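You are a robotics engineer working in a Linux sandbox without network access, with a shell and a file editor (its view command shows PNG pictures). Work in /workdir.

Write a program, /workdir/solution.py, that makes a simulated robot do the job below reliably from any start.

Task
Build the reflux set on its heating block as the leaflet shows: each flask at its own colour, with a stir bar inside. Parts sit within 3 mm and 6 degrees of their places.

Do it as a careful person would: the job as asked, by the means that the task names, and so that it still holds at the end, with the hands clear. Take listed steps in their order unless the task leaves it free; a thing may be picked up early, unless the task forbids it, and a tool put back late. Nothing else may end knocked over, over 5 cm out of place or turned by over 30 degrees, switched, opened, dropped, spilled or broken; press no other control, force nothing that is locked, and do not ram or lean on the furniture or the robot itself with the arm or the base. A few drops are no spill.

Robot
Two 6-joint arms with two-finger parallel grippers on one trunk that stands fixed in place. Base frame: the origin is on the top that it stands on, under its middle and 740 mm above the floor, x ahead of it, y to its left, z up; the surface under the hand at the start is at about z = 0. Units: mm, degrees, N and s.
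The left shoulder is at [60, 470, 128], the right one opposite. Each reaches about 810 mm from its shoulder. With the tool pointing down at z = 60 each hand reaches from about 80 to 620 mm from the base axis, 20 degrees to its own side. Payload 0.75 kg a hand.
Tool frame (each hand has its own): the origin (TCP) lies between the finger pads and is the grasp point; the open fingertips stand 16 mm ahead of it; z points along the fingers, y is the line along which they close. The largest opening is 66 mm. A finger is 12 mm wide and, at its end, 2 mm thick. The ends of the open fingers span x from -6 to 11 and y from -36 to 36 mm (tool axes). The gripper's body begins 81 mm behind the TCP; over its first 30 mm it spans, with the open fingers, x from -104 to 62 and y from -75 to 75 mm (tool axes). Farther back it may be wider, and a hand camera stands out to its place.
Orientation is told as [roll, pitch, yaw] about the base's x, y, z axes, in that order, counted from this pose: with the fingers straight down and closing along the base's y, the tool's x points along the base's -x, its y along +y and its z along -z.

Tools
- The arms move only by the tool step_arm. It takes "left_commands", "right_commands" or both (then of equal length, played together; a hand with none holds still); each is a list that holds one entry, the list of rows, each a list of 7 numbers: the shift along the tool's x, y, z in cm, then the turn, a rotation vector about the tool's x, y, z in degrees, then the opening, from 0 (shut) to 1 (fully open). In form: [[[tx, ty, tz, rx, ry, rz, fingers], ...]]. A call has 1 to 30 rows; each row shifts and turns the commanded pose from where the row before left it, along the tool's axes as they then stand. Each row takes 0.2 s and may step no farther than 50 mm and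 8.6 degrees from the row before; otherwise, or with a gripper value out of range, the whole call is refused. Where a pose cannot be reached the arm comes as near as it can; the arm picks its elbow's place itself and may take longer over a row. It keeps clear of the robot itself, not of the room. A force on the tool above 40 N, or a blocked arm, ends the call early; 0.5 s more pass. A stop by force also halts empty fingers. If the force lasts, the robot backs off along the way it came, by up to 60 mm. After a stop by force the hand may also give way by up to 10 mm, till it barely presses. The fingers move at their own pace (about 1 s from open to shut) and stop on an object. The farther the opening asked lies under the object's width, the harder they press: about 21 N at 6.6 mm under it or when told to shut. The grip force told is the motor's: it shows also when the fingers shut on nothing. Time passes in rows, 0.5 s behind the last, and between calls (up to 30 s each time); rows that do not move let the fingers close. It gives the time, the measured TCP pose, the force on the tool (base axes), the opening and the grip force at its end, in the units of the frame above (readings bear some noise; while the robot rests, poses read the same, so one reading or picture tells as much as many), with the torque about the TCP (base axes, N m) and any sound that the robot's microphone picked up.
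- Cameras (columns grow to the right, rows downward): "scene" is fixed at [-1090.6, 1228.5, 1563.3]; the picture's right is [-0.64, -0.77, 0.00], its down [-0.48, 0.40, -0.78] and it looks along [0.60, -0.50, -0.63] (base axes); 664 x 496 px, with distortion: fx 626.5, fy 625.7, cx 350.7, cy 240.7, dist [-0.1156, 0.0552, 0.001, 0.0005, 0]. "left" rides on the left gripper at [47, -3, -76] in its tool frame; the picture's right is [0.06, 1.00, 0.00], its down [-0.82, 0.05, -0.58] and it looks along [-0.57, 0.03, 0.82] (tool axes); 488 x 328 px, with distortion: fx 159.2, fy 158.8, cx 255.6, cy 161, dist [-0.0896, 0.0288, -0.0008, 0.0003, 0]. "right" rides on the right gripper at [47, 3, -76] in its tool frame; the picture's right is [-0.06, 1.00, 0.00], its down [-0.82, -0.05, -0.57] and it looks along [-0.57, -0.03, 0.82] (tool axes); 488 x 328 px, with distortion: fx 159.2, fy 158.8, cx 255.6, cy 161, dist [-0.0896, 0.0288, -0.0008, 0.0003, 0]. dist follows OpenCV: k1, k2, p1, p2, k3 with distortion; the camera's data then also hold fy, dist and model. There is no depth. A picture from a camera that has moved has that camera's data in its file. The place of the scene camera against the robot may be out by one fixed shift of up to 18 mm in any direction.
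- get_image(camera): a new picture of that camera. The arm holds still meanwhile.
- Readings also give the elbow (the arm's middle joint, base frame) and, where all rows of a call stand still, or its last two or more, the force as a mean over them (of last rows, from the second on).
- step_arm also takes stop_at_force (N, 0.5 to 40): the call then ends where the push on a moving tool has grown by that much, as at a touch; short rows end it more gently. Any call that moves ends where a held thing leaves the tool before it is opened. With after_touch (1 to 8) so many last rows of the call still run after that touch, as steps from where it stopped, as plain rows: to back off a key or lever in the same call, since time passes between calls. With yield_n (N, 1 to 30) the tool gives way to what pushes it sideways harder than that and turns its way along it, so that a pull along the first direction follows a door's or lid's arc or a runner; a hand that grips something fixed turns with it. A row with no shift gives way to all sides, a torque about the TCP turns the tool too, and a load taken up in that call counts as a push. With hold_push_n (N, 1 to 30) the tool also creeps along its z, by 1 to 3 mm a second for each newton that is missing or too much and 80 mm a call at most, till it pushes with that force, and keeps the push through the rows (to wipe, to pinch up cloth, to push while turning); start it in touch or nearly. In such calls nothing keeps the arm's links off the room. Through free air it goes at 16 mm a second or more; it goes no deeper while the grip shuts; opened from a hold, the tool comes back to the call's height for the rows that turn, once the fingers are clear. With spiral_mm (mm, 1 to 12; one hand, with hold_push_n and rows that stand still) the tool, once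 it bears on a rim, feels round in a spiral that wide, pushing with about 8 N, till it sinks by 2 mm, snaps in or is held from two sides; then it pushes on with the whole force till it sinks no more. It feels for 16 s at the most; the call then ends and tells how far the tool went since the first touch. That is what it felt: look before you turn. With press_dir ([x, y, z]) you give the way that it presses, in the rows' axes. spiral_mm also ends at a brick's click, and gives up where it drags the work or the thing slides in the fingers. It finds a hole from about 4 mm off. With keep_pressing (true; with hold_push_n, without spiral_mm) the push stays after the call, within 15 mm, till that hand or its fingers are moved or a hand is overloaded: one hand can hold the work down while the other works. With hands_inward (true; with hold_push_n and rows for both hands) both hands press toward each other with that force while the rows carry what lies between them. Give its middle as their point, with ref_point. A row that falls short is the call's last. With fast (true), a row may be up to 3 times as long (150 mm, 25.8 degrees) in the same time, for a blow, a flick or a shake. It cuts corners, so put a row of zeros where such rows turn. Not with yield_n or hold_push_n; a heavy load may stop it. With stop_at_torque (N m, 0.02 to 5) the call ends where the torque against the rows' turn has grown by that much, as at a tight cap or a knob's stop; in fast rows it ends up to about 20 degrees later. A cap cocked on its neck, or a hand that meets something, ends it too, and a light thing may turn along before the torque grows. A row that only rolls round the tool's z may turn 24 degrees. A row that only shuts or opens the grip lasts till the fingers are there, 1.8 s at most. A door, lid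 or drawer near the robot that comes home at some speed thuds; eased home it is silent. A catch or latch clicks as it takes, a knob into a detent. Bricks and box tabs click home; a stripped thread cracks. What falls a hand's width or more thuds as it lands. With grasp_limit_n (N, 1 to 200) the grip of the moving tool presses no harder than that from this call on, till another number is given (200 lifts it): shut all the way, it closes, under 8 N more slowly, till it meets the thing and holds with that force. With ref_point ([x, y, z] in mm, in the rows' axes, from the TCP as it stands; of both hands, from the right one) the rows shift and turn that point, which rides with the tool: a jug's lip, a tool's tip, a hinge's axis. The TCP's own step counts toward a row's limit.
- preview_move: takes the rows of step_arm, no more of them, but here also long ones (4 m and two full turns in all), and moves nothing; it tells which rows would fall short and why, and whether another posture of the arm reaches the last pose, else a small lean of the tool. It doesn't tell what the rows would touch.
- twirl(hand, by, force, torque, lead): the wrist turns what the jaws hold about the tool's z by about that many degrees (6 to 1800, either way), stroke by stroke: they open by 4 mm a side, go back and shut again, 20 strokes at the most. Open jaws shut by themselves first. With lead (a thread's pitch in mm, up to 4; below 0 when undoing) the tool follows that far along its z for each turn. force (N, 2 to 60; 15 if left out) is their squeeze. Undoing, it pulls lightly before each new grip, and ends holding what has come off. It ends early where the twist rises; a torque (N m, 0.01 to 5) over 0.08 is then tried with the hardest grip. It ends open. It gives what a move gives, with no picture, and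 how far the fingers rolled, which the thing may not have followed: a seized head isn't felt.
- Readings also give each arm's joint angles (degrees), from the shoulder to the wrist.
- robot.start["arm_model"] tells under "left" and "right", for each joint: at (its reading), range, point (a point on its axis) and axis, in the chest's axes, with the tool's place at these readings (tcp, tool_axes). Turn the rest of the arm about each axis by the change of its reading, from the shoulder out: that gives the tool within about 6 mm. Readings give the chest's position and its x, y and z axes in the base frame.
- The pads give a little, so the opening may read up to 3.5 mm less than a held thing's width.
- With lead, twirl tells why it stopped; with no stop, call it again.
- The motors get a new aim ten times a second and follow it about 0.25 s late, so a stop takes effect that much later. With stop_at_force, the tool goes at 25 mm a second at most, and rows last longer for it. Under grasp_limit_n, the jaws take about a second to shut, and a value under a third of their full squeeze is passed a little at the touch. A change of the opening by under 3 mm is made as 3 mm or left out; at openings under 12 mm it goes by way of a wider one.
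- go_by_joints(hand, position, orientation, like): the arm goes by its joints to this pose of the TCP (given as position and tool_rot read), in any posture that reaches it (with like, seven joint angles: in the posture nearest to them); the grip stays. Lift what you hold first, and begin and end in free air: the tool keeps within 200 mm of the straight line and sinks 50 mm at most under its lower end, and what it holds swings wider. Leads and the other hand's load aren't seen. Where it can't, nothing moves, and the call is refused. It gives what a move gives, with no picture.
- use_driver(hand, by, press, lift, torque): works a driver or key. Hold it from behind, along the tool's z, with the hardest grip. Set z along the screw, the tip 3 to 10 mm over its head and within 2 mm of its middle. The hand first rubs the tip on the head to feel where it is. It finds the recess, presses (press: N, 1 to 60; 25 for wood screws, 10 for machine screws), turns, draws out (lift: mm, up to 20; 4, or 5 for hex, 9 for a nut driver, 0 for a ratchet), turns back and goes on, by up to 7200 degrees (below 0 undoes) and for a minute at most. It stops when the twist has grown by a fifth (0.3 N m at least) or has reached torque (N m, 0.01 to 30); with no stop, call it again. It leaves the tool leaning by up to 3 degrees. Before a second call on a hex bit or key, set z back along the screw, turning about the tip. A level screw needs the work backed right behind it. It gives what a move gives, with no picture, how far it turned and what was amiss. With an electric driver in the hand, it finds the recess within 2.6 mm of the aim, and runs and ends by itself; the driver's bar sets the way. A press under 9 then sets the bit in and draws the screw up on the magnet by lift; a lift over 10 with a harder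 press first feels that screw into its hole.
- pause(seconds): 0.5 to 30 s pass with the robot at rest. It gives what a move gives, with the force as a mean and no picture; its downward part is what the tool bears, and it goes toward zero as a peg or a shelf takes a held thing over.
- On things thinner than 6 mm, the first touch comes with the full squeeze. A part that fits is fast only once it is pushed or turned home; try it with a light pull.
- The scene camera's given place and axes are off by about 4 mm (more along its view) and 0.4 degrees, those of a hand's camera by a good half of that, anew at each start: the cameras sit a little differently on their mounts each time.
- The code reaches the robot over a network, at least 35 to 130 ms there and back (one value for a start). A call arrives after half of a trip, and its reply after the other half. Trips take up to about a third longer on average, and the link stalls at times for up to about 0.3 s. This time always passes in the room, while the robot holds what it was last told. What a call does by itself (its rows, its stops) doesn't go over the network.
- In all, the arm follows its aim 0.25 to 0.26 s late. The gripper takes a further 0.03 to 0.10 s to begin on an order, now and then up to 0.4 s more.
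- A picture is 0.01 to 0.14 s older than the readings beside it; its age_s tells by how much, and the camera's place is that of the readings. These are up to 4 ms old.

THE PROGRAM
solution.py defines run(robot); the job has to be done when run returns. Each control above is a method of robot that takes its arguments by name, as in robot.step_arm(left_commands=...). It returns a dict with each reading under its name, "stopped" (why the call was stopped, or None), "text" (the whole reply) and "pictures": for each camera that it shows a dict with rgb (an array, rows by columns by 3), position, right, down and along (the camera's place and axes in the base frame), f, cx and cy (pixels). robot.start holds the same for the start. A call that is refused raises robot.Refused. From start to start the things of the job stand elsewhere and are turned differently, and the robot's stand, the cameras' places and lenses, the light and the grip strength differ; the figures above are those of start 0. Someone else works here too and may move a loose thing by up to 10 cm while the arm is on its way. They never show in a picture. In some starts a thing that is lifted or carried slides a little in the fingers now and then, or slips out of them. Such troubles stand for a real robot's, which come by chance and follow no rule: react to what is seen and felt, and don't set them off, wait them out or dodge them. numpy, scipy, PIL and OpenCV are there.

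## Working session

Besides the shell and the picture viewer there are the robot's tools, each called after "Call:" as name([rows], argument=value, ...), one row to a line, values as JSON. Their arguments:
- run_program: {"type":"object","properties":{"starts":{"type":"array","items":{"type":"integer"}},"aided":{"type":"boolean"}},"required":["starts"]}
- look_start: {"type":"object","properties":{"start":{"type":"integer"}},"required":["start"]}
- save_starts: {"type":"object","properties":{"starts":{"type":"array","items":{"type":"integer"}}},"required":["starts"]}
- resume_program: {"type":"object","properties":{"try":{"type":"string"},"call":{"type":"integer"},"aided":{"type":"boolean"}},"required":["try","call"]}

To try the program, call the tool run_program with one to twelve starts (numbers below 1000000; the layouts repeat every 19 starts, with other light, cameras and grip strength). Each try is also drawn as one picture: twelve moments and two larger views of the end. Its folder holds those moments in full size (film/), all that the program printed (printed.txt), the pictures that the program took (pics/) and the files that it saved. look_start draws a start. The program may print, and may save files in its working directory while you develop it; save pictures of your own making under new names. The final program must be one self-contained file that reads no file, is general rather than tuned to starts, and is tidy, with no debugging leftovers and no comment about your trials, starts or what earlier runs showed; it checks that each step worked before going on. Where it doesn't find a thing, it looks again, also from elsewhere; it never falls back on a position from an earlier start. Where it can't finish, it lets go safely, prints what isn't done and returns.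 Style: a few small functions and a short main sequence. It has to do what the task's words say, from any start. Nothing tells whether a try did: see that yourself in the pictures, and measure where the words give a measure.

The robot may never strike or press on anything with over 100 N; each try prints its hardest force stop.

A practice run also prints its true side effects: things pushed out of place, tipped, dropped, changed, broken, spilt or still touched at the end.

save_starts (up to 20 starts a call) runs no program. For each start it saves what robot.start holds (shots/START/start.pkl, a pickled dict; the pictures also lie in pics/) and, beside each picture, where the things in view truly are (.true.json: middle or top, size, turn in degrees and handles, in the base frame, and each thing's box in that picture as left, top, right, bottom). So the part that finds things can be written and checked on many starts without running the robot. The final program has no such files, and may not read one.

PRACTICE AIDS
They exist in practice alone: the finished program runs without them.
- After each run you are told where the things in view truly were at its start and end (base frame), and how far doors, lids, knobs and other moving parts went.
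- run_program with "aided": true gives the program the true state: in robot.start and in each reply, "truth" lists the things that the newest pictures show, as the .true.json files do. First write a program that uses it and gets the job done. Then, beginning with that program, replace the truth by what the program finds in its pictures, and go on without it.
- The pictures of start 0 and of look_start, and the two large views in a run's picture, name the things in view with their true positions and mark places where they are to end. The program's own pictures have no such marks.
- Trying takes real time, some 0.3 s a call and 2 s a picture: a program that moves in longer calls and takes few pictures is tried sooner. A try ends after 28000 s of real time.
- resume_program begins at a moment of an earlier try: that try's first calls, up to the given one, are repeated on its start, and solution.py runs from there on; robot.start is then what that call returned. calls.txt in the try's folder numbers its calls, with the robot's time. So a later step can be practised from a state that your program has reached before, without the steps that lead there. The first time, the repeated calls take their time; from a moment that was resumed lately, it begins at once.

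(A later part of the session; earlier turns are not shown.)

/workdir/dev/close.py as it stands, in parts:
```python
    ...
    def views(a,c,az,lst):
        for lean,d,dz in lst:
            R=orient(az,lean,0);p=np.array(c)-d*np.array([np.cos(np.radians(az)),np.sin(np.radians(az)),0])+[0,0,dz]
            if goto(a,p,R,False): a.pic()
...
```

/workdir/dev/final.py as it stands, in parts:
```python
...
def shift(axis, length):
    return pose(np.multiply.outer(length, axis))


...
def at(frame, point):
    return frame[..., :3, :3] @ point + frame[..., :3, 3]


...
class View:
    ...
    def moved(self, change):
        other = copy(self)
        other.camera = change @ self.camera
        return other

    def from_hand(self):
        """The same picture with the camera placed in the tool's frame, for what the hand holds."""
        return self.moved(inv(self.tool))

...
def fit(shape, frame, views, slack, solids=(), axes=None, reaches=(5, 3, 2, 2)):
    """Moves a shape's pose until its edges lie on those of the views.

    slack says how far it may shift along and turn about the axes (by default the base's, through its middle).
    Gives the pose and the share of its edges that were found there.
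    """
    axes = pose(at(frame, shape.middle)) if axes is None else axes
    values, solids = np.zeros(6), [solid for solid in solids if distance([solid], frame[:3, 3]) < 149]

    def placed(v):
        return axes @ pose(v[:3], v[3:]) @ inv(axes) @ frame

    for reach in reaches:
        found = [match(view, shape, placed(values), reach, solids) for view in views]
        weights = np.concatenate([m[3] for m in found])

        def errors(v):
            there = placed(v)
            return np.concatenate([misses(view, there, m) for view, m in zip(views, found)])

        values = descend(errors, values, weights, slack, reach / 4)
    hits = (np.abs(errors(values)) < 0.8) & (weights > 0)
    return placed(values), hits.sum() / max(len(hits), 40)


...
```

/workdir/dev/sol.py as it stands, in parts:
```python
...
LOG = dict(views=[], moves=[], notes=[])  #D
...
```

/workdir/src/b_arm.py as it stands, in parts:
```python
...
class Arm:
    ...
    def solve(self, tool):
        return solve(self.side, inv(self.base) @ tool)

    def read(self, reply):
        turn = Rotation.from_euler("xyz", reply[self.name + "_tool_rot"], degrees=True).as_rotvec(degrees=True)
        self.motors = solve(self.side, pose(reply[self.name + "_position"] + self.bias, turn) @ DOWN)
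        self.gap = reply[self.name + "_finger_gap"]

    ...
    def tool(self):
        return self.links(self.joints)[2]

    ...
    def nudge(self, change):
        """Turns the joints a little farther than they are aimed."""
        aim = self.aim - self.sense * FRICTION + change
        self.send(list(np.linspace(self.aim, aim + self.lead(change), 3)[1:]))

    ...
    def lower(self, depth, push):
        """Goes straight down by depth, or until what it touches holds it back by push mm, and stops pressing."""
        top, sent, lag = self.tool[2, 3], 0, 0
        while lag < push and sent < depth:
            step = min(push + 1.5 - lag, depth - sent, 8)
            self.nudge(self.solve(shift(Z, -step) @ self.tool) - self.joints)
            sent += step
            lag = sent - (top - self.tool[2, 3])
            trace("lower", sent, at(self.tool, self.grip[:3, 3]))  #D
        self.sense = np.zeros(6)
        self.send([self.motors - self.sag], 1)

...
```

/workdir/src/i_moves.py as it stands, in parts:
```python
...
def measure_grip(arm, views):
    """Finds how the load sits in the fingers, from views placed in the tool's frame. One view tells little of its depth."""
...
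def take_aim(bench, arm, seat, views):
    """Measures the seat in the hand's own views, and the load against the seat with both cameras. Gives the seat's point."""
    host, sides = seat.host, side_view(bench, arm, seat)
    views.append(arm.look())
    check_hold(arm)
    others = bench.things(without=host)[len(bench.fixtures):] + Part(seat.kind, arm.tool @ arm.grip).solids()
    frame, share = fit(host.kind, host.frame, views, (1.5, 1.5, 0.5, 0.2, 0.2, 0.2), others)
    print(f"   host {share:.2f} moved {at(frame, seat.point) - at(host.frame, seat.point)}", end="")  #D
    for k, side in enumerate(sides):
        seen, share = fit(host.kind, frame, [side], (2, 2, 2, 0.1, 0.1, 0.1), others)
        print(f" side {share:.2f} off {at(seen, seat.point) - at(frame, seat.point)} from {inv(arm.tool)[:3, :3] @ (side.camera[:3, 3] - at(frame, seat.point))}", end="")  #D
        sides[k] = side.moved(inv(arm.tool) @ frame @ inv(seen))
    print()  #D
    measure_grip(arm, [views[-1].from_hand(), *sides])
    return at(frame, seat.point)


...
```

```bash
cd /workdir && python3 - <<'E'
import re
def sub(f,a,b):
    s=open(f).read();assert s.count(a)==1,(f,a,s.count(a));open(f,'w').write(s.replace(a,b))
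sub('src/c_view.py',"hits.sum() / max(len(hits), 40)","hits.sum() / max(len(hits), min(20 * len(views), 40))")
sub('src/b_arm.py','''        top, sent, lag = self.tool[2, 3], 0, 0
        while lag < push and sent < depth:
            step = min(push + 1.5 - lag, depth - sent, 8)
            self.nudge(self.solve(shift(Z, -step) @ self.tool) - self.joints)
            sent += step
            lag = sent - (top - self.tool[2, 3])
''','''        sent, lag = 0, 0
        while lag < push and sent < depth:
            step, before = min(push + 1.5 - lag, depth - sent, 8), self.tool
            self.nudge(self.solve(shift(Z, -step) @ before) - self.joints)
            short = step - (before - self.tool)[2, 3]
            sent, lag = sent + step, short + (lag if short > step / 2 else 0)
''')
sub('src/i_moves.py','''    frame, share = fit(host.kind, host.frame, views, (1.5, 1.5, 0.5, 0.2, 0.2, 0.2), others)
    print(f"   host {share:.2f} moved {at(frame, seat.point) - at(host.frame, seat.point)}", end="")  #D
    for k, side in enumerate(sides):
        seen, share = fit(host.kind, frame, [side], (2, 2, 2, 0.1, 0.1, 0.1), others)
        print(f" side {share:.2f} off {at(seen, seat.point) - at(frame, seat.point)} from {inv(arm.tool)[:3, :3] @ (side.camera[:3, 3] - at(frame, seat.point))}", end="")  #D
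        sides[k] = side.moved(inv(arm.tool) @ frame @ inv(seen))
    print()  #D
    measure_grip(arm, [views[-1].from_hand(), *sides])
''','''    frame = fit(host.kind, host.frame, views, (1.5, 1.5, 0.5, 0.2, 0.2, 0.2), others)[0]
    print(f"   host {LOG['share']:.2f} moved {at(frame, seat.point) - at(host.frame, seat.point)}", end="")  #D
    in_hand = [views[-1].from_hand()]
    for side in sides:
        seen = fit(host.kind, frame, [side], (2, 2, 2, 0.1, 0.1, 0.1), others)[0]
        print(f" side {LOG['share']:.2f} off {at(seen, seat.point) - at(frame, seat.point)} from {inv(arm.tool)[:3, :3] @ (side.camera[:3, 3] - at(frame, seat.point))}", end="")  #D
        in_hand.append(side.moved(inv(arm.tool) @ frame @ inv(seen)))
    print()  #D
    measure_grip(arm, in_hand)
''')
sub('src/c_view.py','''    return placed(values), hits.sum()''','''    LOG['share'] = hits.sum() / max(len(hits), min(20 * len(views), 40))  #D
    return placed(values), hits.sum()''')
E
./build.sh; ./final.sh; awk 'length>128' dev/final.py | wc -l;  awk 'length>120' dev/final.py | wc -l; awk '{print length}' dev/final.py | sort -n | tail -5; python3 -m pyflakes dev/final.py 2>&1 | head; cat solution.py
```

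```text
1423 dev/final.py
8
44
133
134
136
137
143
python3.13: No module named pyflakes
import sys
sys.path.insert(0,'/workdir/dev')
from x4 import run
```

```bash
cd /workdir && grep -h -B4 "last" runs/018_start*/printed.txt | grep -E "stir bar (left|right)|last" | awk '/stir bar (left|right)/{z=$0;f=1;next} f{print z " || " $1,$2; f=0}' | sed 's/view.*||/||/' | sort -k10 | awk '{print $NF, $(NF-3)}' | sort -n | tr '\n' ';'; echo; grep -n -i -B6 -A6 "not in front" runs/018_start234/printed.txt | cut -c1-200
```

```text
0.15Trying 17.44];0.33 ];0.42 17.43];0.45 16.94];0.45 16.98];0.53 3.93];0.55 18.72];0.68 3.05];0.68 4.06];0.72 4.19];0.80 4.18];0.80 4.19];0.82 3.21];0.82 3.52];0.82 3.93];0.82 4.41];0.82 4.44];0.82 4.47];0.82 ];0.85 4.47];0.85 5.02];0.85 ];0.88 3.68];0.88 3.94];0.88 4.11];0.88 4.18];0.88 4.22];0.88 4.28];0.88 4.38];0.88 4.47];0.88 4.51];0.88 4.75];0.88 4.85];0.88 4.97];0.88 ];0.88 ];0.88 ];0.93 3.77];0.93 4.19];0.93 4.64];
59-   grip2 0.80 [ 0.43  0.49 -0.36] 1.4
60-   left [ 0.24 -0.94  1.54  0.  ]
61-   shade 0.20 share 0.86
62-600 stir bar left [117.92 219.91  17.44] view 120 call 363
63-   measure 0.91 moved [ 0.54  0.59 -0.46]
64-   grasp 6.1 w 8/34 lean 25 [ 0.28  0.32 -0.91] view 122
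65:   last 0.15Trying again, since the stir bar is not in front of the fingers.
66-615 stir bar right [118.46 220.49  16.98] view 123 call 372
67-   measure 0.72 moved [-0.25 -0.72 -2.97]
68-   grasp 9.7 w 8/34 lean 35 [ 0.13  0.56 -0.82] view 125
69-   last 0.45 err [ 0.19 -0.06 -0.18] [ 0.02 -0.09  0.14] gap 6.7
70-   place 0.3 [ 0.5  -0.29 -0.82] [ 80.  37.  51. -33. 103. 106.] view 126
71-   host 0.71 moved [0.4  0.33 0.06] side 0.77 off [-0.87 -0.29  0.18] from [-116.36  176.79    8.5 ]
```

Call:
run_program(starts=[248,249,251,252,253,255,256,257,258,261,263,264], aided=true)

```text
start 248: the program ran to its end; ended at 1406 s after 855 calls; force stops 0; side effects: none; picture: runs/019_start248/film.png
truly, at the start (base frame, mm): red-banded flask middle [291.0, 271.0, 34.0], turned -98.0 degrees; short stir bar middle [309.0, 381.0, 4.0], turned 142.0 degrees; air condenser middle [284.0, -150.0, 70.0], turned -86.0 degrees; guard tube middle [72.0, -187.0, 34.0], turned 175.0 degrees; blue-banded flask middle [251.0, 366.0, 34.0], turned 98.0 degrees; short stir bar middle [13.0, 222.0, 4.0], turned -33.0 degrees; air condenser middle [288.0, -204.0, 70.0], turned -86.0 degrees; guard tube middle [320.0, -355.0, 34.0], turned -111.0 degrees; green-banded flask middle [395.0, 138.0, 34.0], turned -158.0 degrees; short stir bar middle [225.0, 216.0, 4.0], turned -98.0 degrees; air condenser middle [291.0, -259.0, 70.0], turned -86.0 degrees; guard tube middle [60.0, -257.0, 34.0], turned 18.0 degrees; dial thermometer middle [387.0, -105.0, 8.0], turned -156.0 degrees; condenser stand middle [288.0, -204.0, 15.0], turned -86.0 degrees; reflux leaflet middle [557.0, 55.0, 133.0], turned -90.0 degrees; stir bar stand middle [158.0, 300.0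, 7.0], turned -90.0 degrees
truly, at the end (base frame, mm): red-banded flask middle [208.0, 131.0, 81.0], turned -110.0 degrees; air condenser middle [208.0, 131.0, 155.0], turned -7.0 degrees; guard tube middle [208.0, 131.0, 229.0], turned 84.0 degrees; blue-banded flask middle [208.0, 62.0, 81.0], turned -14.0 degrees; air condenser middle [208.0, -5.0, 155.0], turned -3.0 degrees; guard tube middle [208.0, 62.0, 229.0], turned -119.0 degrees; green-banded flask middle [208.0, -5.0, 81.0], turned 164.0 degrees; air condenser middle [208.0, 63.0, 155.0], turned -105.0 degrees; guard tube middle [208.0, -5.0, 229.0], turned 54.0 degrees; dial thermometer middle [208.0, -58.0, 69.0], turned 140.0 degrees; stir bar stand middle [158.0, 300.0, 7.0], turned -90.0 degrees; guard tube stand middle [168.0, -240.0, 17.0], turned -90.0 degrees; condenser stand middle [287.0, -205.0, 15.0], turned -86.0 degrees
7] -0.2 slid 0.73 [-0.07 -0.02 -0.02] 3.4
   place 0.5 [-0.41  0.71 -0.58] [ 60.  18.  70.  50.  67. -70.] view 250
   host 0.68 moved [-0.28  0.03  0.07] side 0.73 off [-0.15 -1.02 -0.54] from [-160.58 -158.9     2.15]
   grip2 0.70 [ 0.76 -0.23 -1.37] 1.8
   left [0.81 1.89 0.72 0.  ]
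   inspect 0.68 foot [ 1.04  1.14 -0.64] tilt 1.6
1328 guard tube right [  63.77 -255.75   33.91] view 259 call 805
   measure 0.66 moved [0.19 0.22 0.36]
   grasp 0.5 w 22/48 lean 55 [ 0.81 -0.09 -0.58] view 261
   last 0.85 err [-0.8   1.49 -1.7 ] [-0.27 -0.08  0.08] gap 20.5
   grip1 0.46 [-0.27  0.47  0.76] 0.5 slid 0.65 [-0.24  0.73  1.08] 1.9
   place 0.4 [ 0.71  0.41 -0.57] [ 90.   5.  89. -53.  64.  76.] view 263
   host 0.56 moved [-0.04  0.29  0.18] side 0.56 off [ 0.13 -1.22 -1.03] from [-177.95  133.7    33.12]
   grip2 0.63 [ 0.91 -0.5  -1.71] 1.0
   left [1.33 1.4  1.   0.  ]
   inspect 0.65 foot [1.   0.48 0.75] tilt 1.6
The reflux set is built.
END t 1405.7 views 272 calls 855 real 901

start 249: the program ran to its end; ended at 1326 s after 840 calls; force stops 0; side effects: none; picture: runs/019_start249/film.png
truly, at the start (base frame, mm): red-banded flask middle [362.0, 335.0, 34.0], turned -96.0 degrees; short stir bar middle [258.0, 390.0, 18.0], turned -90.0 degrees; air condenser middle [469.0, -59.0, 70.0], turned -111.0 degrees; guard tube middle [212.0, -252.0, 34.0], turned -54.0 degrees; blue-banded flask middle [438.0, 425.0, 34.0], turned -60.0 degrees; short stir bar middle [113.0, 282.0, 4.0], turned -174.0 degrees; air condenser middle [449.0, -110.0, 70.0], turned -111.0 degrees; guard tube middle [475.0, 91.0, 34.0], turned -42.0 degrees; green-banded flask middle [473.0, 174.0, 34.0], turned 73.0 degrees; short stir bar middle [156.0, 120.0, 4.0], turned 110.0 degrees; air condenser middle [429.0, -162.0, 70.0], turned -111.0 degrees; guard tube middle [241.0, -144.0, 34.0], turned 93.0 degrees; dial thermometer middle [381.0, -88.0, 9.0], turned 1.0 degrees; condenser stand middle [449.0, -110.0, 15.0], turned -111.0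 degrees; guard tube stand middle [286.0, -241.0, 17.0], turned -84.0 degrees; stir bar stand middle [258.0, 350.0, 7.0], turned -90.0 degrees
truly, at the end (base frame, mm): red-banded flask middle [309.0, 181.0, 81.0], turned -94.0 degrees; air condenser middle [307.0, 44.0, 155.0], turned -89.0 degrees; guard tube middle [307.0, 44.0, 229.0], turned -121.0 degrees; blue-banded flask middle [308.0, 113.0, 81.0], turned -71.0 degrees; air condenser middle [309.0, 113.0, 155.0], turned -99.0 degrees; guard tube middle [309.0, 180.0, 229.0], turned -84.0 degrees; green-banded flask middle [307.0, 44.0, 81.0], turned 55.0 degrees; air condenser middle [309.0, 181.0, 155.0], turned -135.0 degrees; guard tube middle [309.0, 113.0, 229.0], turned 155.0 degrees; dial thermometer middle [308.0, -8.0, 69.0], turned 86.0 degrees; stir bar stand middle [258.0, 351.0, 7.0], turned -90.0 degrees; guard tube stand middle [286.0, -241.0, 17.0], turned -84.0 degrees
.2 slid 0.64 [-0.39  0.32  0.08] 3.1
   place 0.3 [ 0.7   0.4  -0.59] [ 76.  17.  72. -53. 104.  98.] view 221
   host 0.62 moved [-0.16 -0.1  -0.22] side 0.67 off [-0.28 -0.02  0.74] from [ -66.07 -196.52  -51.18]
   grip2 0.60 [ 0.78 -0.41 -1.69] 2.8
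   left [ 1.13 -0.65  0.49  0.  ]
   inspect 0.68 foot [ 1.99  0.75 -0.58] tilt 1.4
1241 guard tube right [ 218.92 -246.4    34.  ] view 230 call 787
   measure 0.61 moved [-0.34 -0.1   0.26]
   grasp 0.8 w 22/48 lean 45 [-0.71  0.1  -0.7 ] view 232
   last 0.71 err [ 0.03 -1.   -1.93] [-0.11 -0.31  0.54] gap 20.4
   grip1 0.62 [-0.3  -0.38 -0.05] 0.7
   place 0.4 [-0.12  0.7  -0.7 ] [ 54.  22.  60.  34.  67. -50.] view 234
   host 0.68 moved [0.02 0.43 0.02] side 0.65 off [ 0.22 -0.05 -0.77] from [-119.46  122.11   15.8 ]
   grip2 0.44 [ 1.13 -0.36 -3.15] 1.2 slid 0.49 [ 0.32 -0.3  -2.37] -3.8
   left [2.48 3.64 1.22 0.  ]
   inspect 0.60 foot [0.32 2.15 0.27] tilt 2.0
The reflux set is built.
END t 1326.3 views 243 calls 840 real 865

start 251: the program ran to its end; ended at 1200 s after 763 calls; force stops 0; side effects: none; picture: runs/019_start251/film.png
truly, at the start (base frame, mm): red-banded flask middle [438.0, 252.0, 34.0], turned -133.0 degrees; short stir bar middle [273.0, 441.0, 4.0], turned -135.0 degrees; air condenser middle [434.0, -134.0, 70.0], turned -88.0 degrees; guard tube middle [173.0, -282.0, 34.0], turned 162.0 degrees; blue-banded flask middle [375.0, 392.0, 34.0], turned 144.0 degrees; air condenser middle [437.0, -189.0, 70.0], turned -88.0 degrees; guard tube middle [473.0, -13.0, 34.0], turned 149.0 degrees; green-banded flask middle [360.0, 318.0, 34.0], turned -64.0 degrees; short stir bar middle [295.0, 278.0, 4.0], turned 101.0 degrees; air condenser middle [439.0, -244.0, 70.0], turned -88.0 degrees; guard tube middle [265.0, -65.0, 34.0], turned 43.0 degrees; dial thermometer middle [302.0, -378.0, 9.0], turned -164.0 degrees; guard tube stand middle [330.0, -229.0, 17.0], turned -85.0 degrees; condenser stand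 middle [437.0, -189.0, 15.0], turned -88.0 degrees; stir bar stand middle [258.0, 350.0, 7.0], turned -90.0 degrees; reflux leaflet middle [644.0, 148.0, 133.0], turned -96.0 degrees
truly, at the end (base frame, mm): air condenser middle [309.0, 180.0, 155.0], turned 36.0 degrees; guard tube middle [309.0, 180.0, 229.0], turned -105.0 degrees; blue-banded flask middle [309.0, 112.0, 81.0], turned 67.0 degrees; air condenser middle [309.0, 112.0, 155.0], turned -11.0 degrees; guard tube middle [309.0, 112.0, 229.0], turned 152.0 degrees; green-banded flask middle [309.0, 45.0, 81.0], turned -151.0 degrees; air condenser middle [309.0, 45.0, 155.0], turned -86.0 degrees; guard tube middle [309.0, 45.0, 229.0], turned 32.0 degrees; dial thermometer middle [308.0, -8.0, 69.0], turned 132.0 degrees; stir bar stand middle [258.0, 350.0, 7.0], turned -90.0 degrees; guard tube stand middle [330.0, -229.0, 17.0], turned -85.0 degrees; condenser stand middle [437.0, -189.0, 15.0], turned -88.0 degrees
1
   place 0.3 [-0.14  0.79 -0.6 ] [ 58.  31.  48.  37.  62. -48.] view 203
   host 0.62 moved [ 0.12 -0.41  0.19] side 0.72 off [ 0.04 -0.44 -1.04] from [-154.71  167.83  -17.13]
   grip2 0.71 [-0.12 -0.88 -2.93] 1.4
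   left [0.45 0.33 1.15 0.  ]
   inspect 0.69 foot [ 0.8   1.03 -0.5 ] tilt 2.1
1116 guard tube right [260.58 -62.01  34.08] view 212 call 709
   measure 0.65 moved [-0.42  0.03 -0.48]
   grasp 1.2 w 22/48 lean 55 [-0.12  0.81 -0.58] view 214
   last 0.78 err [ 1.29  1.22 -0.29] [-0.15 -0.35 -0.1 ] gap 20.5
   grip1 0.60 [-1.51  0.1   1.8 ] -1.5 slid 0.60 [-1.39  0.15  1.2 ] 2.1
   place 0.4 [ 0.   0.8 -0.6] [ 56.  13.  76.  36.  49. -48.] view 216
   host 0.55 moved [ 0.25 -0.23 -0.05] side 0.71 off [ 0.4  -0.58 -0.8 ] from [-159.75  161.97   -9.59]
   grip2 0.59 [ 1.32  0.13 -1.96] 0.1 slid 0.63 [ 1.19  0.14 -1.94] -0.3
   left [ 2.03  2.39 -0.52  0.  ]
   inspect 0.59 foot [ 0.17  0.38 -0.78] tilt 0.5
The reflux set is built.
END t 1199.8 views 225 calls 763 real 830

start 252: the program ran to its end; ended at 1387 s after 890 calls; force stops 0; side effects: none; picture: runs/019_start252/film.png
truly, at the start (base frame, mm): red-banded flask middle [412.0, 257.0, 34.0], turned 36.0 degrees; short stir bar middle [118.0, 286.0, 4.0], turned 135.0 degrees; air condenser middle [445.0, -66.0, 70.0], turned -95.0 degrees; guard tube middle [408.0, 95.0, 34.0], turned -105.0 degrees; blue-banded flask middle [368.0, 488.0, 34.0], turned 58.0 degrees; short stir bar middle [79.0, 265.0, 4.0], turned -114.0 degrees; air condenser middle [441.0, -121.0, 70.0], turned -95.0 degrees; guard tube middle [172.0, -232.0, 34.0], turned -164.0 degrees; green-banded flask middle [336.0, 270.0, 34.0], turned 151.0 degrees; short stir bar middle [67.0, 184.0, 4.0], turned 142.0 degrees; air condenser middle [437.0, -176.0, 70.0], turned -95.0 degrees; guard tube middle [224.0, -69.0, 34.0], turned -115.0 degrees; dial thermometer middle [304.0, -333.0, 9.0], turned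 -142.0 degrees; condenser stand middle [441.0, -121.0, 15.0], turned -95.0 degrees; guard tube stand middle [326.0, -193.0, 17.0], turned -102.0 degrees; stir bar stand middle [258.0, 350.0, 7.0], turned -90.0 degrees
truly, at the end (base frame, mm): red-banded flask middle [309.0, 181.0, 81.0], turned 8.0 degrees; air condenser middle [307.0, 111.0, 155.0], turned -38.0 degrees; guard tube middle [307.0, 111.0, 229.0], turned -99.0 degrees; blue-banded flask middle [307.0, 111.0, 81.0], turned 53.0 degrees; air condenser middle [309.0, 45.0, 155.0], turned -69.0 degrees; guard tube middle [309.0, 45.0, 229.0], turned -103.0 degrees; green-banded flask middle [309.0, 45.0, 81.0], turned 175.0 degrees; air condenser middle [309.0, 182.0, 155.0], turned -134.0 degrees; guard tube middle [309.0, 181.0, 229.0], turned -6.0 degrees; dial thermometer middle [308.0, -7.0, 69.0], turned 147.0 degrees; stir bar stand middle [258.0, 350.0, 7.0], turned -90.0 degrees; guard tube stand middle [326.0, -193.0, 17.0], turned -102.0 degrees
0.5
   grip1 0.66 [-0.47  0.    0.04] -0.2
   place 0.2 [-0.28  0.76 -0.58] [ 54.  38.  37.  45.  73. -57.] view 258
   host 0.66 moved [-0.15  0.21  0.12] side 0.72 off [0.13 0.08 0.02] from [-139.74 -154.16   63.48]
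   grip2 0.63 [ 0.03  0.36 -2.21] 1.5
   left [-1.85  1.58  2.27  0.  ]
   inspect 0.60 foot [0.72 0.81 0.42] tilt 1.6
1312 guard tube right [ 174.06 -232.01   35.19] view 266 call 839
   measure 0.66 moved [ 0.26  0.2  -1.01]
   grasp 0.5 w 22/48 lean 55 [ 0.7  -0.42 -0.57] view 268
   last 0.85 err [-0.74  0.29 -2.26] [-0.04 -0.65  0.06] gap 20.7
   grip1 0.56 [-0.36  0.06  1.03] -0.5 slid 0.64 [-0.11  0.09 -0.01] 4.0
   place 0.4 [ 0.7   0.4  -0.59] [ 76.  16.  72. -44.  57.  59.] view 270
   host 0.59 moved [0.21 0.27 0.2 ] side 0.75 off [-0.19 -0.74 -0.44] from [-176.9   129.19   26.97]
   grip2 0.61 [-0.13  0.78 -1.91] 2.7
   left [1.49 0.97 2.98 0.  ]
   inspect 0.66 foot [0.61 0.71 0.61] tilt 1.5
The reflux set is built.
END t 1387.2 views 279 calls 890 real 919

start 253: the program ran to its end; ended at 1615 s after 967 calls; force stops 1, the hardest at 40 N; side effects: none; picture: runs/019_start253/film.png
truly, at the start (base frame, mm): red-banded flask middle [325.0, 372.0, 34.0], turned -98.0 degrees; short stir bar middle [216.0, 366.0, 4.0], turned -21.0 degrees; air condenser middle [318.0, -169.0, 70.0], turned -95.0 degrees; guard tube middle [398.0, -279.0, 34.0], turned -104.0 degrees; blue-banded flask middle [366.0, 293.0, 34.0], turned 74.0 degrees; air condenser middle [314.0, -224.0, 70.0], turned -95.0 degrees; guard tube middle [129.0, -322.0, 34.0], turned 139.0 degrees; green-banded flask middle [290.0, 259.0, 34.0], turned 73.0 degrees; short stir bar middle [237.0, 230.0, 4.0], turned -48.0 degrees; air condenser middle [310.0, -279.0, 70.0], turned -95.0 degrees; guard tube middle [343.0, -52.0, 34.0], turned 150.0 degrees; dial thermometer middle [401.0, -197.0, 9.0], turned 147.0 degrees; reflux leaflet middle [529.0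, 116.0, 133.0], turned -97.0 degrees; condenser stand middle [314.0, -224.0, 15.0], turned -95.0 degrees; guard tube stand middle [218.0, -240.0, 17.0], turned -90.0 degrees; stir bar stand middle [117.0, 223.0, 7.0], turned -94.0 degrees
truly, at the end (base frame, mm): red-banded flask middle [259.0, 131.0, 81.0], turned -120.0 degrees; air condenser middle [259.0, 131.0, 155.0], turned -3.0 degrees; guard tube middle [259.0, 131.0, 229.0], turned 18.0 degrees; blue-banded flask middle [259.0, 62.0, 81.0], turned 68.0 degrees; air condenser middle [259.0, 62.0, 155.0], turned -4.0 degrees; guard tube middle [259.0, 62.0, 229.0], turned -137.0 degrees; green-banded flask middle [259.0, -7.0, 81.0], turned 97.0 degrees; air condenser middle [259.0, -7.0, 155.0], turned -131.0 degrees; guard tube middle [259.0, -7.0, 229.0], turned 108.0 degrees; dial thermometer middle [258.0, -58.0, 69.0], turned 112.0 degrees; guard tube stand middle [218.0, -240.0, 17.0], turned -90.0 degrees; condenser stand middle [314.0, -224.0, 15.0], turned -95.0 degrees; stir bar stand middle [117.0, 225.0, 7.0], turned -94.0 degrees
lid 0.71 [-0.56  0.1  -0.49] 2.8
   place 0.4 [ 0.63  0.53 -0.56] [ 81.  13.  78. -44.  50.  58.] view 297
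   host 0.62 moved [-0.02  0.2   0.19] side 0.75 off [-0.02 -0.04 -1.28] from [-109.66  186.63   18.74]
   grip2 0.64 [ 0.61  0.56 -2.26] 0.5
   left [-0.16  2.29  1.42  0.  ]
   inspect 0.67 foot [ 0.19  0.93 -0.51] tilt 1.2
1537 guard tube right [341.64 -56.96  34.86] view 306 call 918
   measure 0.65 moved [-0.26  0.28 -0.5 ]
   grasp 1.6 w 22/48 lean 25 [-0.41  0.06 -0.91] view 308
   last 0.74 err [ 1.42 -1.39 -0.33] [ 0.58  0.55 -0.09] gap 20.5
   grip1 0.67 [-1.37 -0.04  1.15] -1.5
   place 0.2 [-0.26  0.31 -0.91] [ 58.  27.  43.  24. 102. -66.] view 310
   host 0.87 moved [0.21 0.05 0.14] side 0.65 off [-0.49  0.43 -0.89] from [-143.29 -162.21  -25.46]
   grip2 0.60 [ 0.73 -0.12 -0.08] 0.4 slid 0.62 [ 0.69 -0.11 -0.09] 0.3
   left [ 0.06 -1.05 -1.12  0.  ]
   inspect 0.65 foot [ 1.07 -0.35  0.16] tilt 1.2
The reflux set is built.
END t 1614.6 views 319 calls 967 real 984

start 255: the program ran to its end; ended at 1249 s after 800 calls; force stops 0; side effects: none; picture: runs/019_start255/film.png
truly, at the start (base frame, mm): red-banded flask middle [360.0, 284.0, 34.0], turned -63.0 degrees; short stir bar middle [219.0, 329.0, 4.0], turned -176.0 degrees; air condenser middle [258.0, -169.0, 70.0], turned -78.0 degrees; guard tube middle [-38.0, -134.0, 11.0], turned 104.0 degrees; blue-banded flask middle [278.0, 342.0, 34.0], turned -85.0 degrees; short stir bar middle [236.0, 215.0, 4.0], turned -123.0 degrees; air condenser middle [270.0, -223.0, 70.0], turned -78.0 degrees; guard tube middle [339.0, -66.0, 34.0], turned 33.0 degrees; green-banded flask middle [368.0, 90.0, 34.0], turned -119.0 degrees; short stir bar middle [75.0, 198.0, 4.0], turned -168.0 degrees; air condenser middle [281.0, -277.0, 70.0], turned -78.0 degrees; guard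 tube middle [350.0, -166.0, 34.0], turned 2.0 degrees; dial thermometer middle [323.0, -346.0, 9.0], turned -12.0 degrees; condenser stand middle [270.0, -223.0, 15.0], turned -78.0 degrees; reflux leaflet middle [546.0, 1.0, 133.0], turned -86.0 degrees; stir bar stand middle [158.0, 300.0, 7.0], turned -90.0 degrees
truly, at the end (base frame, mm): red-banded flask middle [209.0, 129.0, 81.0], turned -87.0 degrees; air condenser middle [209.0, 130.0, 155.0], turned 15.0 degrees; guard tube middle [209.0, -5.0, 229.0], turned -129.0 degrees; blue-banded flask middle [209.0, 61.0, 81.0], turned -180.0 degrees; air condenser middle [209.0, 62.0, 155.0], turned 16.0 degrees; guard tube middle [208.0, 61.0, 229.0], turned 42.0 degrees; green-banded flask middle [209.0, -5.0, 81.0], turned -152.0 degrees; air condenser middle [209.0, -5.0, 155.0], turned -113.0 degrees; guard tube middle [209.0, 130.0, 229.0], turned 116.0 degrees; dial thermometer middle [208.0, -58.0, 69.0], turned 143.0 degrees; stir bar stand middle [158.0, 300.0, 7.0], turned -90.0 degrees; condenser stand middle [270.0, -223.0, 15.0], turned -78.0 degrees; guard tube stand middle [54.0, -200.0, 17.0], turned -76.0 degrees
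3] 1.4
   place 0.3 [-0.41  0.71 -0.57] [ 58.  18.  70.  51.  69. -71.] view 216
   host 0.67 moved [-0.12  0.17  0.21] side 0.64 off [-0.13  0.16 -0.41] from [-149.91 -147.42   70.72]
   grip2 0.60 [-0.05 -0.75  0.2 ] 0.4 slid 0.63 [-0.04 -0.75  0.27] 0.5
   left [0.26 2.82 0.19 0.  ]
   inspect 0.71 foot [ 0.11  1.42 -0.68] tilt 1.4
1163 guard tube right [ -36.06 -134.58    9.87] view 225 call 748
   measure 0.64 moved [-1.32 -0.34  0.1 ]
   grasp 0.9 w 22/48 lean 55 [ 0.56  0.14 -0.81] view 227
   last 0.77 err [ 0.3  -0.05 -1.12] [ 0.09 -1.35 -0.04] gap 20.5
   grip1 0.64 [-0.47 -0.19  2.27] -1.4
   place 0.4 [ 0.61  0.51 -0.61] [ 86.  -1.  93. -44.  54.  62.] view 229
   host 0.62 moved [ 0.11 -0.16  0.39] side 0.73 off [-0.61 -0.49  0.33] from [-83.13 203.43 -22.74]
   grip2 0.59 [ 0.69 -0.65 -2.36] 3.3 slid 0.61 [ 0.18 -0.69 -2.07] 0.1
   left [1.72 1.86 0.31 0.  ]
   inspect 0.63 foot [2.58 2.02 0.07] tilt 1.9
The reflux set is built.
END t 1248.6 views 238 calls 800 real 840

start 256: the program ran to its end; ended at 1345 s after 861 calls; force stops 0; side effects: none; picture: runs/019_start256/film.png
truly, at the start (base frame, mm): red-banded flask middle [322.0, 360.0, 34.0], turned 18.0 degrees; short stir bar middle [251.0, 409.0, 4.0], turned -176.0 degrees; air condenser middle [431.0, -79.0, 70.0], turned -107.0 degrees; guard tube middle [365.0, 75.0, 34.0], turned 107.0 degrees; blue-banded flask middle [440.0, 383.0, 34.0], turned 84.0 degrees; short stir bar middle [298.0, 294.0, 4.0], turned -56.0 degrees; air condenser middle [416.0, -132.0, 70.0], turned -107.0 degrees; guard tube middle [178.0, -376.0, 34.0], turned -61.0 degrees; green-banded flask middle [360.0, 234.0, 34.0], turned 23.0 degrees; short stir bar middle [301.0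, 230.0, 4.0], turned -31.0 degrees; air condenser middle [400.0, -185.0, 70.0], turned -107.0 degrees; guard tube middle [146.0, -140.0, 34.0], turned 62.0 degrees; dial thermometer middle [238.0, -390.0, 8.0], turned -91.0 degrees; condenser stand middle [416.0, -132.0, 15.0], turned -107.0 degrees; stir bar stand middle [208.0, 300.0, 7.0], turned -90.0 degrees; guard tube stand middle [218.0, -240.0, 17.0], turned -90.0 degrees
truly, at the end (base frame, mm): red-banded flask middle [259.0, 131.0, 81.0], turned 23.0 degrees; air condenser middle [258.0, -5.0, 155.0], turned -82.0 degrees; guard tube middle [259.0, 131.0, 229.0], turned 103.0 degrees; blue-banded flask middle [259.0, 63.0, 81.0], turned 28.0 degrees; air condenser middle [259.0, 63.0, 155.0], turned -85.0 degrees; guard tube middle [258.0, -5.0, 229.0], turned -104.0 degrees; green-banded flask middle [258.0, -5.0, 81.0], turned 14.0 degrees; air condenser middle [259.0, 131.0, 155.0], turned -123.0 degrees; guard tube middle [259.0, 63.0, 229.0], turned 92.0 degrees; dial thermometer middle [258.0, -57.0, 69.0], turned 180.0 degrees; stir bar stand middle [208.0, 300.0, 7.0], turned -90.0 degrees; guard tube stand middle [218.0, -240.0, 17.0], turned -90.0 degrees; condenser stand middle [415.0, -132.0, 15.0], turned -107.0 degrees
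0.5 slid 0.62 [-0.51  0.12  0.84] 5.6
   place 0.4 [ 0.62  0.52 -0.59] [ 81.  14.  76. -41.  52.  55.] view 252
   host 0.63 moved [0.07 0.29 0.03] side 0.86 off [-0.62 -0.38 -1.35] from [-150.34  163.58  -13.3 ]
   grip2 0.67 [ 0.43  0.15 -2.18] 1.0
   left [2.36 1.6  1.48 0.  ]
   inspect 0.66 foot [ 0.75  0.73 -0.61] tilt 1.2
1269 guard tube right [ 177.25 -374.51   34.69] view 261 call 812
   measure 0.69 moved [-0.41  0.8  -1.46]
   grasp 1.2 w 22/48 lean 55 [-0.74  0.37 -0.57] view 263
   last 0.77 err [-0.22 -0.09 -2.17] [0.39 0.51 0.41] gap 20.5
   grip1 0.51 [-0.48 -0.06  0.36] 0.4 slid 0.66 [-0.01 -0.12  1.41] 7.1
   place 0.5 [-0.28  0.78 -0.56] [ 50.   7.  86.  54.  63. -75.] view 265
   host 0.69 moved [-0.29  0.61  0.11] side 0.71 off [-0.72  0.63 -0.24] from [-136.44 -158.22   63.24]
   grip2 0.66 [-0.29 -1.05 -2.92] 1.5
   left [-1.06  3.05  2.85  0.  ]
   inspect 0.72 foot [ 0.28  1.35 -0.44] tilt 1.9
The reflux set is built.
END t 1344.6 views 274 calls 861 real 904

start 257: the program ran to its end; ended at 1426 s after 900 calls; force stops 0; side effects: none; picture: runs/019_start257/film.png
truly, at the start (base frame, mm): red-banded flask middle [336.0, 317.0, 34.0], turned 175.0 degrees; short stir bar middle [166.0, 190.0, 4.0], turned -47.0 degrees; air condenser middle [368.0, -263.0, 70.0], turned -65.0 degrees; guard tube middle [410.0, 79.0, 34.0], turned -55.0 degrees; blue-banded flask middle [538.0, 321.0, 34.0], turned -145.0 degrees; short stir bar middle [185.0, 314.0, 4.0], turned 37.0 degrees; air condenser middle [391.0, -313.0, 70.0], turned -65.0 degrees; guard tube middle [400.0, -58.0, 34.0], turned -11.0 degrees; green-banded flask middle [505.0, 192.0, 34.0], turned -170.0 degrees; short stir bar middle [419.0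, 125.0, 4.0], turned 93.0 degrees; air condenser middle [414.0, -363.0, 70.0], turned -65.0 degrees; guard tube middle [67.0, -259.0, 34.0], turned -5.0 degrees; dial thermometer middle [98.0, -115.0, 9.0], turned 2.0 degrees; guard tube stand middle [140.0, -175.0, 17.0], turned -120.0 degrees; condenser stand middle [391.0, -313.0, 15.0], turned -65.0 degrees; stir bar stand middle [258.0, 250.0, 7.0], turned -90.0 degrees
truly, at the end (base frame, mm): red-banded flask middle [308.0, 80.0, 81.0], turned -168.0 degrees; short stir bar middle [313.0, 80.0, 54.0], turned -122.0 degrees; air condenser middle [308.0, 80.0, 155.0], turned 24.0 degrees; guard tube middle [308.0, 81.0, 229.0], turned -65.0 degrees; blue-banded flask middle [309.0, 12.0, 81.0], turned -155.0 degrees; air condenser middle [309.0, 13.0, 155.0], turned 18.0 degrees; guard tube middle [309.0, -55.0, 229.0], turned 0.0 degrees; green-banded flask middle [309.0, -55.0, 81.0], turned 142.0 degrees; air condenser middle [309.0, -55.0, 155.0], turned -43.0 degrees; guard tube middle [309.0, 12.0, 229.0], turned -120.0 degrees; dial thermometer middle [308.0, -108.0, 69.0], turned -152.0 degrees; condenser stand middle [391.0, -313.0, 15.0], turned -65.0 degrees; stir bar stand middle [258.0, 250.0, 7.0], turned -90.0 degrees; guard tube stand middle [140.0, -175.0, 17.0], turned -120.0 degrees
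  grip1 0.64 [-0.33  0.26  0.47] 0.2
   place 0.4 [ 0.    0.71 -0.71] [ 52.  13.  72.  30.  61. -45.] view 260
   host 0.67 moved [-0.19 -0.25 -0.05] side 0.68 off [0.58 0.54 0.21] from [-155.27  157.42  -27.14]
   grip2 0.61 [1.99 0.09 0.38] 1.1
   left [ 0.96  4.25 -0.14  0.  ]
   inspect 0.69 foot [ 1.25  1.92 -0.63] tilt 1.4
1353 guard tube right [404.87 -62.01  34.32] view 269 call 851
   measure 0.62 moved [-0.19  2.55 -0.47]
   grasp 0.8 w 22/36 lean 55 [-0.49  0.66 -0.57] view 271
   last 0.79 err [-0.08 -0.62 -1.5 ] [ 0.29 -0.6   0.21] gap 20.5
   grip1 0.58 [-0.7   0.12 -0.53] 0.8 slid 0.67 [-0.27  0.03  1.92] 6.7
   place 0.2 [-0.63  0.53 -0.57] [ 38.  29.  52.  56. 105. -90.] view 273
   host 0.46 moved [-0.45  0.65  0.11] side 0.65 off [ 1.05 -0.62 -0.83] from [-154.82 -165.49  -16.94]
   grip2 0.69 [ 0.56  0.11 -1.16] 1.5
   left [-0.97  2.62  1.24  0.  ]
   inspect 0.62 foot [-1.02  1.62  0.52] tilt 1.9
The reflux set is built.
END t 1426.0 views 282 calls 900 real 906

start 258: the program ran to its end; ended at 1276 s after 777 calls; force stops 0; side effects: none; picture: runs/019_start258/film.png
truly, at the start (base frame, mm): red-banded flask middle [479.0, 283.0, 34.0], turned -118.0 degrees; short stir bar middle [146.0, 282.0, 4.0], turned -85.0 degrees; air condenser middle [374.0, -104.0, 70.0], turned -102.0 degrees; guard tube middle [451.0, 43.0, 34.0], turned 114.0 degrees; blue-banded flask middle [265.0, 486.0, 34.0], turned -55.0 degrees; short stir bar middle [75.0, 272.0, 4.0], turned -16.0 degrees; air condenser middle [362.0, -157.0, 70.0], turned -102.0 degrees; guard tube middle [105.0, -70.0, 11.0], turned 96.0 degrees; green-banded flask middle [407.0, 239.0, 34.0], turned 91.0 degrees; short stir bar middle [186.0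, 238.0, 4.0], turned 118.0 degrees; air condenser middle [351.0, -211.0, 70.0], turned -102.0 degrees; guard tube middle [272.0, -307.0, 34.0], turned -23.0 degrees; dial thermometer middle [454.0, -215.0, 8.0], turned 7.0 degrees; condenser stand middle [362.0, -157.0, 15.0], turned -102.0 degrees; guard tube stand middle [168.0, -148.0, 17.0], turned -99.0 degrees; stir bar stand middle [258.0, 350.0, 7.0], turned -90.0 degrees
truly, at the end (base frame, mm): red-banded flask middle [307.0, 180.0, 81.0], turned -162.0 degrees; air condenser middle [308.0, 43.0, 155.0], turned -65.0 degrees; guard tube middle [307.0, 180.0, 229.0], turned 90.0 degrees; blue-banded flask middle [308.0, 113.0, 81.0], turned 169.0 degrees; air condenser middle [308.0, 113.0, 155.0], turned -128.0 degrees; guard tube middle [308.0, 43.0, 229.0], turned 9.0 degrees; green-banded flask middle [308.0, 43.0, 81.0], turned 54.0 degrees; air condenser middle [307.0, 180.0, 155.0], turned -140.0 degrees; guard tube middle [308.0, 114.0, 229.0], turned 95.0 degrees; dial thermometer middle [308.0, -8.0, 69.0], turned 141.0 degrees; stir bar stand middle [258.0, 350.0, 7.0], turned -90.0 degrees; condenser stand middle [362.0, -157.0, 15.0], turned -102.0 degrees; guard tube stand middle [168.0, -148.0, 17.0], turned -99.0 degrees
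58] [ 73.  25.  60. -27.  46.  33.] view 205
   host 0.61 moved [0.03 0.29 0.14] side 0.79 off [-0.05 -0.23 -0.44] from [-135.1   166.82   42.85]
   grip2 0.53 [ 1.53  0.57 -2.44] 3.3 slid 0.55 [ 1.57  0.58 -2.55] 3.3
   left [-0.24  0.51  0.82  0.  ]
   inspect 0.65 foot [ 1.2   1.89 -0.12] tilt 2.5
1188 guard tube right [108.52 -66.12  10.64] view 214 call 725
   measure 0.58 moved [-0.56 -0.21 -0.8 ]
   grasp 2.4 w 22/48 lean 105 [-0.24 -0.03 -0.97] view 216
   last 0.73 err [-0.45 -0.64  0.54] [0.05 1.07 0.06] gap 20.3
   grip1 0.54 [ 0.13 -0.08  0.84] -0.6 slid 0.59 [ 0.08 -0.07  0.42] 0.2
   place 0.4 [-0.33  0.91  0.27] [  46.   27.   91.  116.   75. -125.] view 218
   host 0.00 moved [0. 0. 0.] side 0.59 off [ 0.59  0.31 -0.37] from [-54.5  148.03  66.38]
   grip2 0.55 [-0.75  0.39  0.18] -1.5 slid 0.57 [-0.76  0.4   0.19] -1.5
   left [ 0.17 -0.56  0.49  0.  ]
   inspect 0.58 foot [-0.09  1.91 -1.25] tilt 1.3
The reflux set is built.
END t 1276.4 views 227 calls 777 real 862

start 261: the program ran to its end; ended at 1325 s after 824 calls; force stops 0; side effects: none; picture: runs/019_start261/film.png
truly, at the start (base frame, mm): red-banded flask middle [375.0, 334.0, 34.0], turned 1.0 degrees; short stir bar middle [305.0, 288.0, 4.0], turned -176.0 degrees; air condenser middle [310.0, -179.0, 70.0], turned -94.0 degrees; guard tube middle [403.0, -265.0, 34.0], turned -91.0 degrees; blue-banded flask middle [427.0, 466.0, 34.0], turned 127.0 degrees; short stir bar middle [364.0, 288.0, 4.0], turned 63.0 degrees; air condenser middle [306.0, -234.0, 70.0], turned -94.0 degrees; guard tube middle [112.0, -322.0, 34.0], turned -94.0 degrees; green-banded flask middle [363.0, 217.0, 34.0], turned -1.0 degrees; short stir bar middle [384.0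, 155.0, 4.0], turned -159.0 degrees; air condenser middle [303.0, -289.0, 70.0], turned -94.0 degrees; guard tube middle [387.0, 3.0, 34.0], turned 54.0 degrees; dial thermometer middle [411.0, -219.0, 9.0], turned 171.0 degrees; condenser stand middle [306.0, -234.0, 15.0], turned -94.0 degrees; guard tube stand middle [170.0, -249.0, 17.0], turned -105.0 degrees; stir bar stand middle [208.0, 300.0, 7.0], turned -90.0 degrees
truly, at the end (base frame, mm): red-banded flask middle [258.0, 131.0, 81.0], turned -15.0 degrees; air condenser middle [258.0, 130.0, 155.0], turned 6.0 degrees; guard tube middle [257.0, 62.0, 229.0], turned -3.0 degrees; blue-banded flask middle [257.0, 62.0, 81.0], turned 35.0 degrees; air condenser middle [259.0, -5.0, 155.0], turned -10.0 degrees; guard tube middle [259.0, -5.0, 229.0], turned 170.0 degrees; green-banded flask middle [259.0, -5.0, 81.0], turned 3.0 degrees; air condenser middle [257.0, 62.0, 155.0], turned -122.0 degrees; guard tube middle [258.0, 130.0, 229.0], turned 53.0 degrees; dial thermometer middle [258.0, -58.0, 69.0], turned -178.0 degrees; stir bar stand middle [208.0, 300.0, 7.0], turned -90.0 degrees; condenser stand middle [306.0, -234.0, 15.0], turned -94.0 degrees; guard tube stand middle [170.0, -249.0, 17.0], turned -105.0 degrees
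0
   place 0.3 [ 0.71  0.41 -0.57] [ 84.  19.  70. -48.  62.  65.] view 241
   host 0.64 moved [ 0.24  0.38 -0.37] side 0.65 off [ 0.43  0.3  -0.48] from [-97.28 199.51  -6.47]
   grip2 0.59 [ 3.08  0.65 -0.4 ] 0.2 slid 0.64 [ 3.14  0.66 -0.26] 0.2
   left [0.89 2.17 2.13 0.  ]
   inspect 0.65 foot [ 0.76  1.3  -1.  ] tilt 0.8
1246 guard tube right [ 115.59 -319.3    35.18] view 250 call 774
   measure 0.57 moved [ 0.16 -0.11 -0.9 ]
   grasp 1.8 w 22/48 lean 35 [-0.57 -0.02 -0.82] view 252
   last 0.55 err [ 1.45 -0.24 -0.74] [ 0.33 -0.04 -0.02] gap 20.7
   grip1 0.30 [-0.69  0.28  0.39] -0.2 slid 0.44 [-2.76  0.48  2.53] -3.5
   place 0.5 [ 0.    0.57 -0.82] [ 60.   9.  73.  18.  68. -32.] view 254
   host 0.73 moved [-0.16 -0.14  0.01] side 0.72 off [ 0.36 -0.12 -0.28] from [-163.09 -140.78   17.4 ]
   grip2 0.65 [1.17 0.58 0.75] 1.4
   left [ 2.08  2.28 -0.56  0.  ]
   inspect 0.64 foot [-0.82  1.36 -0.19] tilt 1.7
The reflux set is built.
END t 1325.0 views 263 calls 824 real 881

start 263: the program ran to its end; ended at 1289 s after 820 calls; force stops 0; side effects: none; picture: runs/019_start263/film.png
truly, at the start (base frame, mm): red-banded flask middle [336.0, 388.0, 34.0], turned -66.0 degrees; air condenser middle [453.0, -74.0, 70.0], turned -93.0 degrees; guard tube middle [281.0, -189.0, 11.0], turned -130.0 degrees; blue-banded flask middle [325.0, 461.0, 34.0], turned -156.0 degrees; air condenser middle [450.0, -129.0, 70.0], turned -93.0 degrees; guard tube middle [413.0, -323.0, 34.0], turned -65.0 degrees; green-banded flask middle [439.0, 179.0, 34.0], turned -67.0 degrees; short stir bar middle [275.0, 246.0, 4.0], turned -51.0 degrees; air condenser middle [448.0, -184.0, 70.0], turned -93.0 degrees; guard tube middle [453.0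, -290.0, 34.0], turned 8.0 degrees; dial thermometer middle [37.0, -270.0, 9.0], turned 88.0 degrees; condenser stand middle [450.0, -129.0, 15.0], turned -93.0 degrees; stir bar stand middle [258.0, 350.0, 7.0], turned -90.0 degrees; guard tube stand middle [168.0, -208.0, 17.0], turned -124.0 degrees; reflux leaflet middle [634.0, -2.0, 133.0], turned -95.0 degrees
truly, at the end (base frame, mm): red-banded flask middle [309.0, 180.0, 81.0], turned -64.0 degrees; air condenser middle [309.0, 180.0, 155.0], turned 19.0 degrees; guard tube middle [308.0, 45.0, 229.0], turned 25.0 degrees; blue-banded flask middle [309.0, 111.0, 81.0], turned -155.0 degrees; air condenser middle [309.0, 111.0, 155.0], turned -23.0 degrees; guard tube middle [309.0, 111.0, 229.0], turned 35.0 degrees; green-banded flask middle [307.0, 45.0, 81.0], turned -87.0 degrees; air condenser middle [308.0, 45.0, 155.0], turned -75.0 degrees; guard tube middle [309.0, 180.0, 229.0], turned 140.0 degrees; dial thermometer middle [308.0, -8.0, 69.0], turned 178.0 degrees; stir bar stand middle [258.0, 350.0, 7.0], turned -90.0 degrees; guard tube stand middle [168.0, -208.0, 17.0], turned -124.0 degrees
.58] [ 72.  24.  61. -25.  46.  31.] view 211
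   host 0.63 moved [0.03 0.29 0.04] side 0.60 off [ 0.45  0.63 -0.05] from [-133.7   169.85   45.55]
   grip2 0.48 [ 2.86 -0.26 -3.14] 3.5 slid 0.50 [ 2.53 -0.29 -3.  ] 0.8
   left [0.79 1.05 0.33 0.  ]
   inspect 0.65 foot [ 0.58  1.28 -0.38] tilt 1.7
1201 guard tube right [ 289.53 -186.93   10.74] view 220 call 766
   measure 0.75 moved [-1.39  1.07 -2.57]
   grasp 0.9 w 22/48 lean 55 [-0.44  0.37 -0.82] view 222
   last 0.84 err [-0.02  0.8  -0.6 ] [-0.06  0.15  0.2 ] gap 20.4
   grip1 0.54 [-0.19  0.24  0.18] 0.2 slid 0.68 [-0.07  0.31  0.45] 4.3
   place 0.3 [ 0.14  0.81 -0.57] [ 57.  10.  81.  30.  39. -38.] view 224
   host 0.67 moved [-0.25 -0.38  0.03] side 0.81 off [0.32 0.03 0.46] from [-131.88  169.33   50.4 ]
   grip2 0.54 [ 0.73  0.31 -3.53] -0.9 slid 0.58 [ 0.51  0.27 -3.75] -1.1
   left [0.26 1.88 1.33 0.  ]
   inspect 0.72 foot [-0.24  0.86 -0.45] tilt 1.6
The reflux set is built.
END t 1288.6 views 233 calls 820 real 877

start 264: the program ran to its end; ended at 1230 s after 753 calls; force stops 0; side effects: none; picture: runs/019_start264/film.png
truly, at the start (base frame, mm): red-banded flask middle [348.0, 269.0, 34.0], turned 63.0 degrees; short stir bar middle [169.0, 365.0, 18.0], turned -95.0 degrees; air condenser middle [275.0, -209.0, 70.0], turned -91.0 degrees; guard tube middle [164.0, -124.0, 28.0], turned 131.0 degrees; blue-banded flask middle [303.0, 425.0, 34.0], turned 88.0 degrees; short stir bar middle [-15.0, 267.0, 4.0], turned 157.0 degrees; air condenser middle [274.0, -264.0, 70.0], turned -91.0 degrees; guard tube middle [287.0, -70.0, 34.0], turned -42.0 degrees; green-banded flask middle [321.0, 141.0, 34.0], turned 164.0 degrees; short stir bar middle [136.0, 212.0, 4.0], turned 111.0 degrees; air condenser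 middle [273.0, -319.0, 70.0], turned -91.0 degrees; guard tube middle [282.0, 13.0, 34.0], turned -114.0 degrees; dial thermometer middle [331.0, -75.0, 9.0], turned 136.0 degrees; condenser stand middle [274.0, -264.0, 15.0], turned -91.0 degrees; guard tube stand middle [168.0, -240.0, 17.0], turned -90.0 degrees; reflux leaflet middle [556.0, 14.0, 133.0], turned -91.0 degrees
truly, at the end (base frame, mm): air condenser middle [208.0, 131.0, 155.0], turned 23.0 degrees; guard tube middle [208.0, -5.0, 229.0], turned -136.0 degrees; blue-banded flask middle [209.0, 63.0, 81.0], turned -17.0 degrees; air condenser middle [209.0, 63.0, 155.0], turned 5.0 degrees; guard tube middle [208.0, 131.0, 229.0], turned -84.0 degrees; green-banded flask middle [209.0, -5.0, 81.0], turned 105.0 degrees; air condenser middle [209.0, -5.0, 155.0], turned -125.0 degrees; guard tube middle [209.0, 63.0, 229.0], turned -97.0 degrees; dial thermometer middle [208.0, -58.0, 69.0], turned -105.0 degrees; stir bar stand middle [165.0, 326.0, 7.0], turned -94.0 degrees; condenser stand middle [274.0, -264.0, 15.0], turned -91.0 degrees; guard tube stand middle [168.0, -240.0, 17.0], turned -90.0 degrees
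1] [0.19 0.37 0.39] gap 20.4
   grip1 0.69 [-0.54 -0.43  0.17] -0.3
   place 0.2 [-0.5  -0.29 -0.82] [ 55.  16.  62.  36. 103. -87.] view 200
   host 0.82 moved [-0.48 -0.4   0.13] side 0.78 off [ 0.97  0.11 -0.32] from [-132.01  172.51  -13.72]
   grip2 0.71 [ 0.12  0.7  -1.29] -0.8
   left [-1.6  -0.52  0.58  0.  ]
   inspect 0.68 foot [-1.64 -1.31 -0.53] tilt 1.3
1152 guard tube left [ 160.08 -127.81   27.32] view 209 call 705
   measure 0.76 moved [ 0.55 -0.62 -0.53]
   grasp 3.5 w 22/48 lean 55 [ 0.11 -0.2  -0.97] view 211
   last 0.78 err [ 0.03 -0.23  0.03] [0.46 0.15 0.53] gap 20.4
   grip1 0.69 [ 0.77 -0.   -0.77] 1.8
   place 0.4 [ 0.83  0.15 -0.55] [ 93.  34.  46. -59. 107.  88.] view 213
   host 0.49 moved [-0.3  -0.91 -0.46] side 0.81 off [0.15 0.95 0.29] from [-109.95 -129.77   40.42]
   grip2 0.64 [ 2.87 -0.24  0.31] 1.4
   left [ 0.8  -0.46  0.3   0.  ]
   inspect 0.61 foot [ 0.68 -1.59 -0.39] tilt 1.9
The reflux set is built.
END t 1230.0 views 221 calls 753 real 814
```

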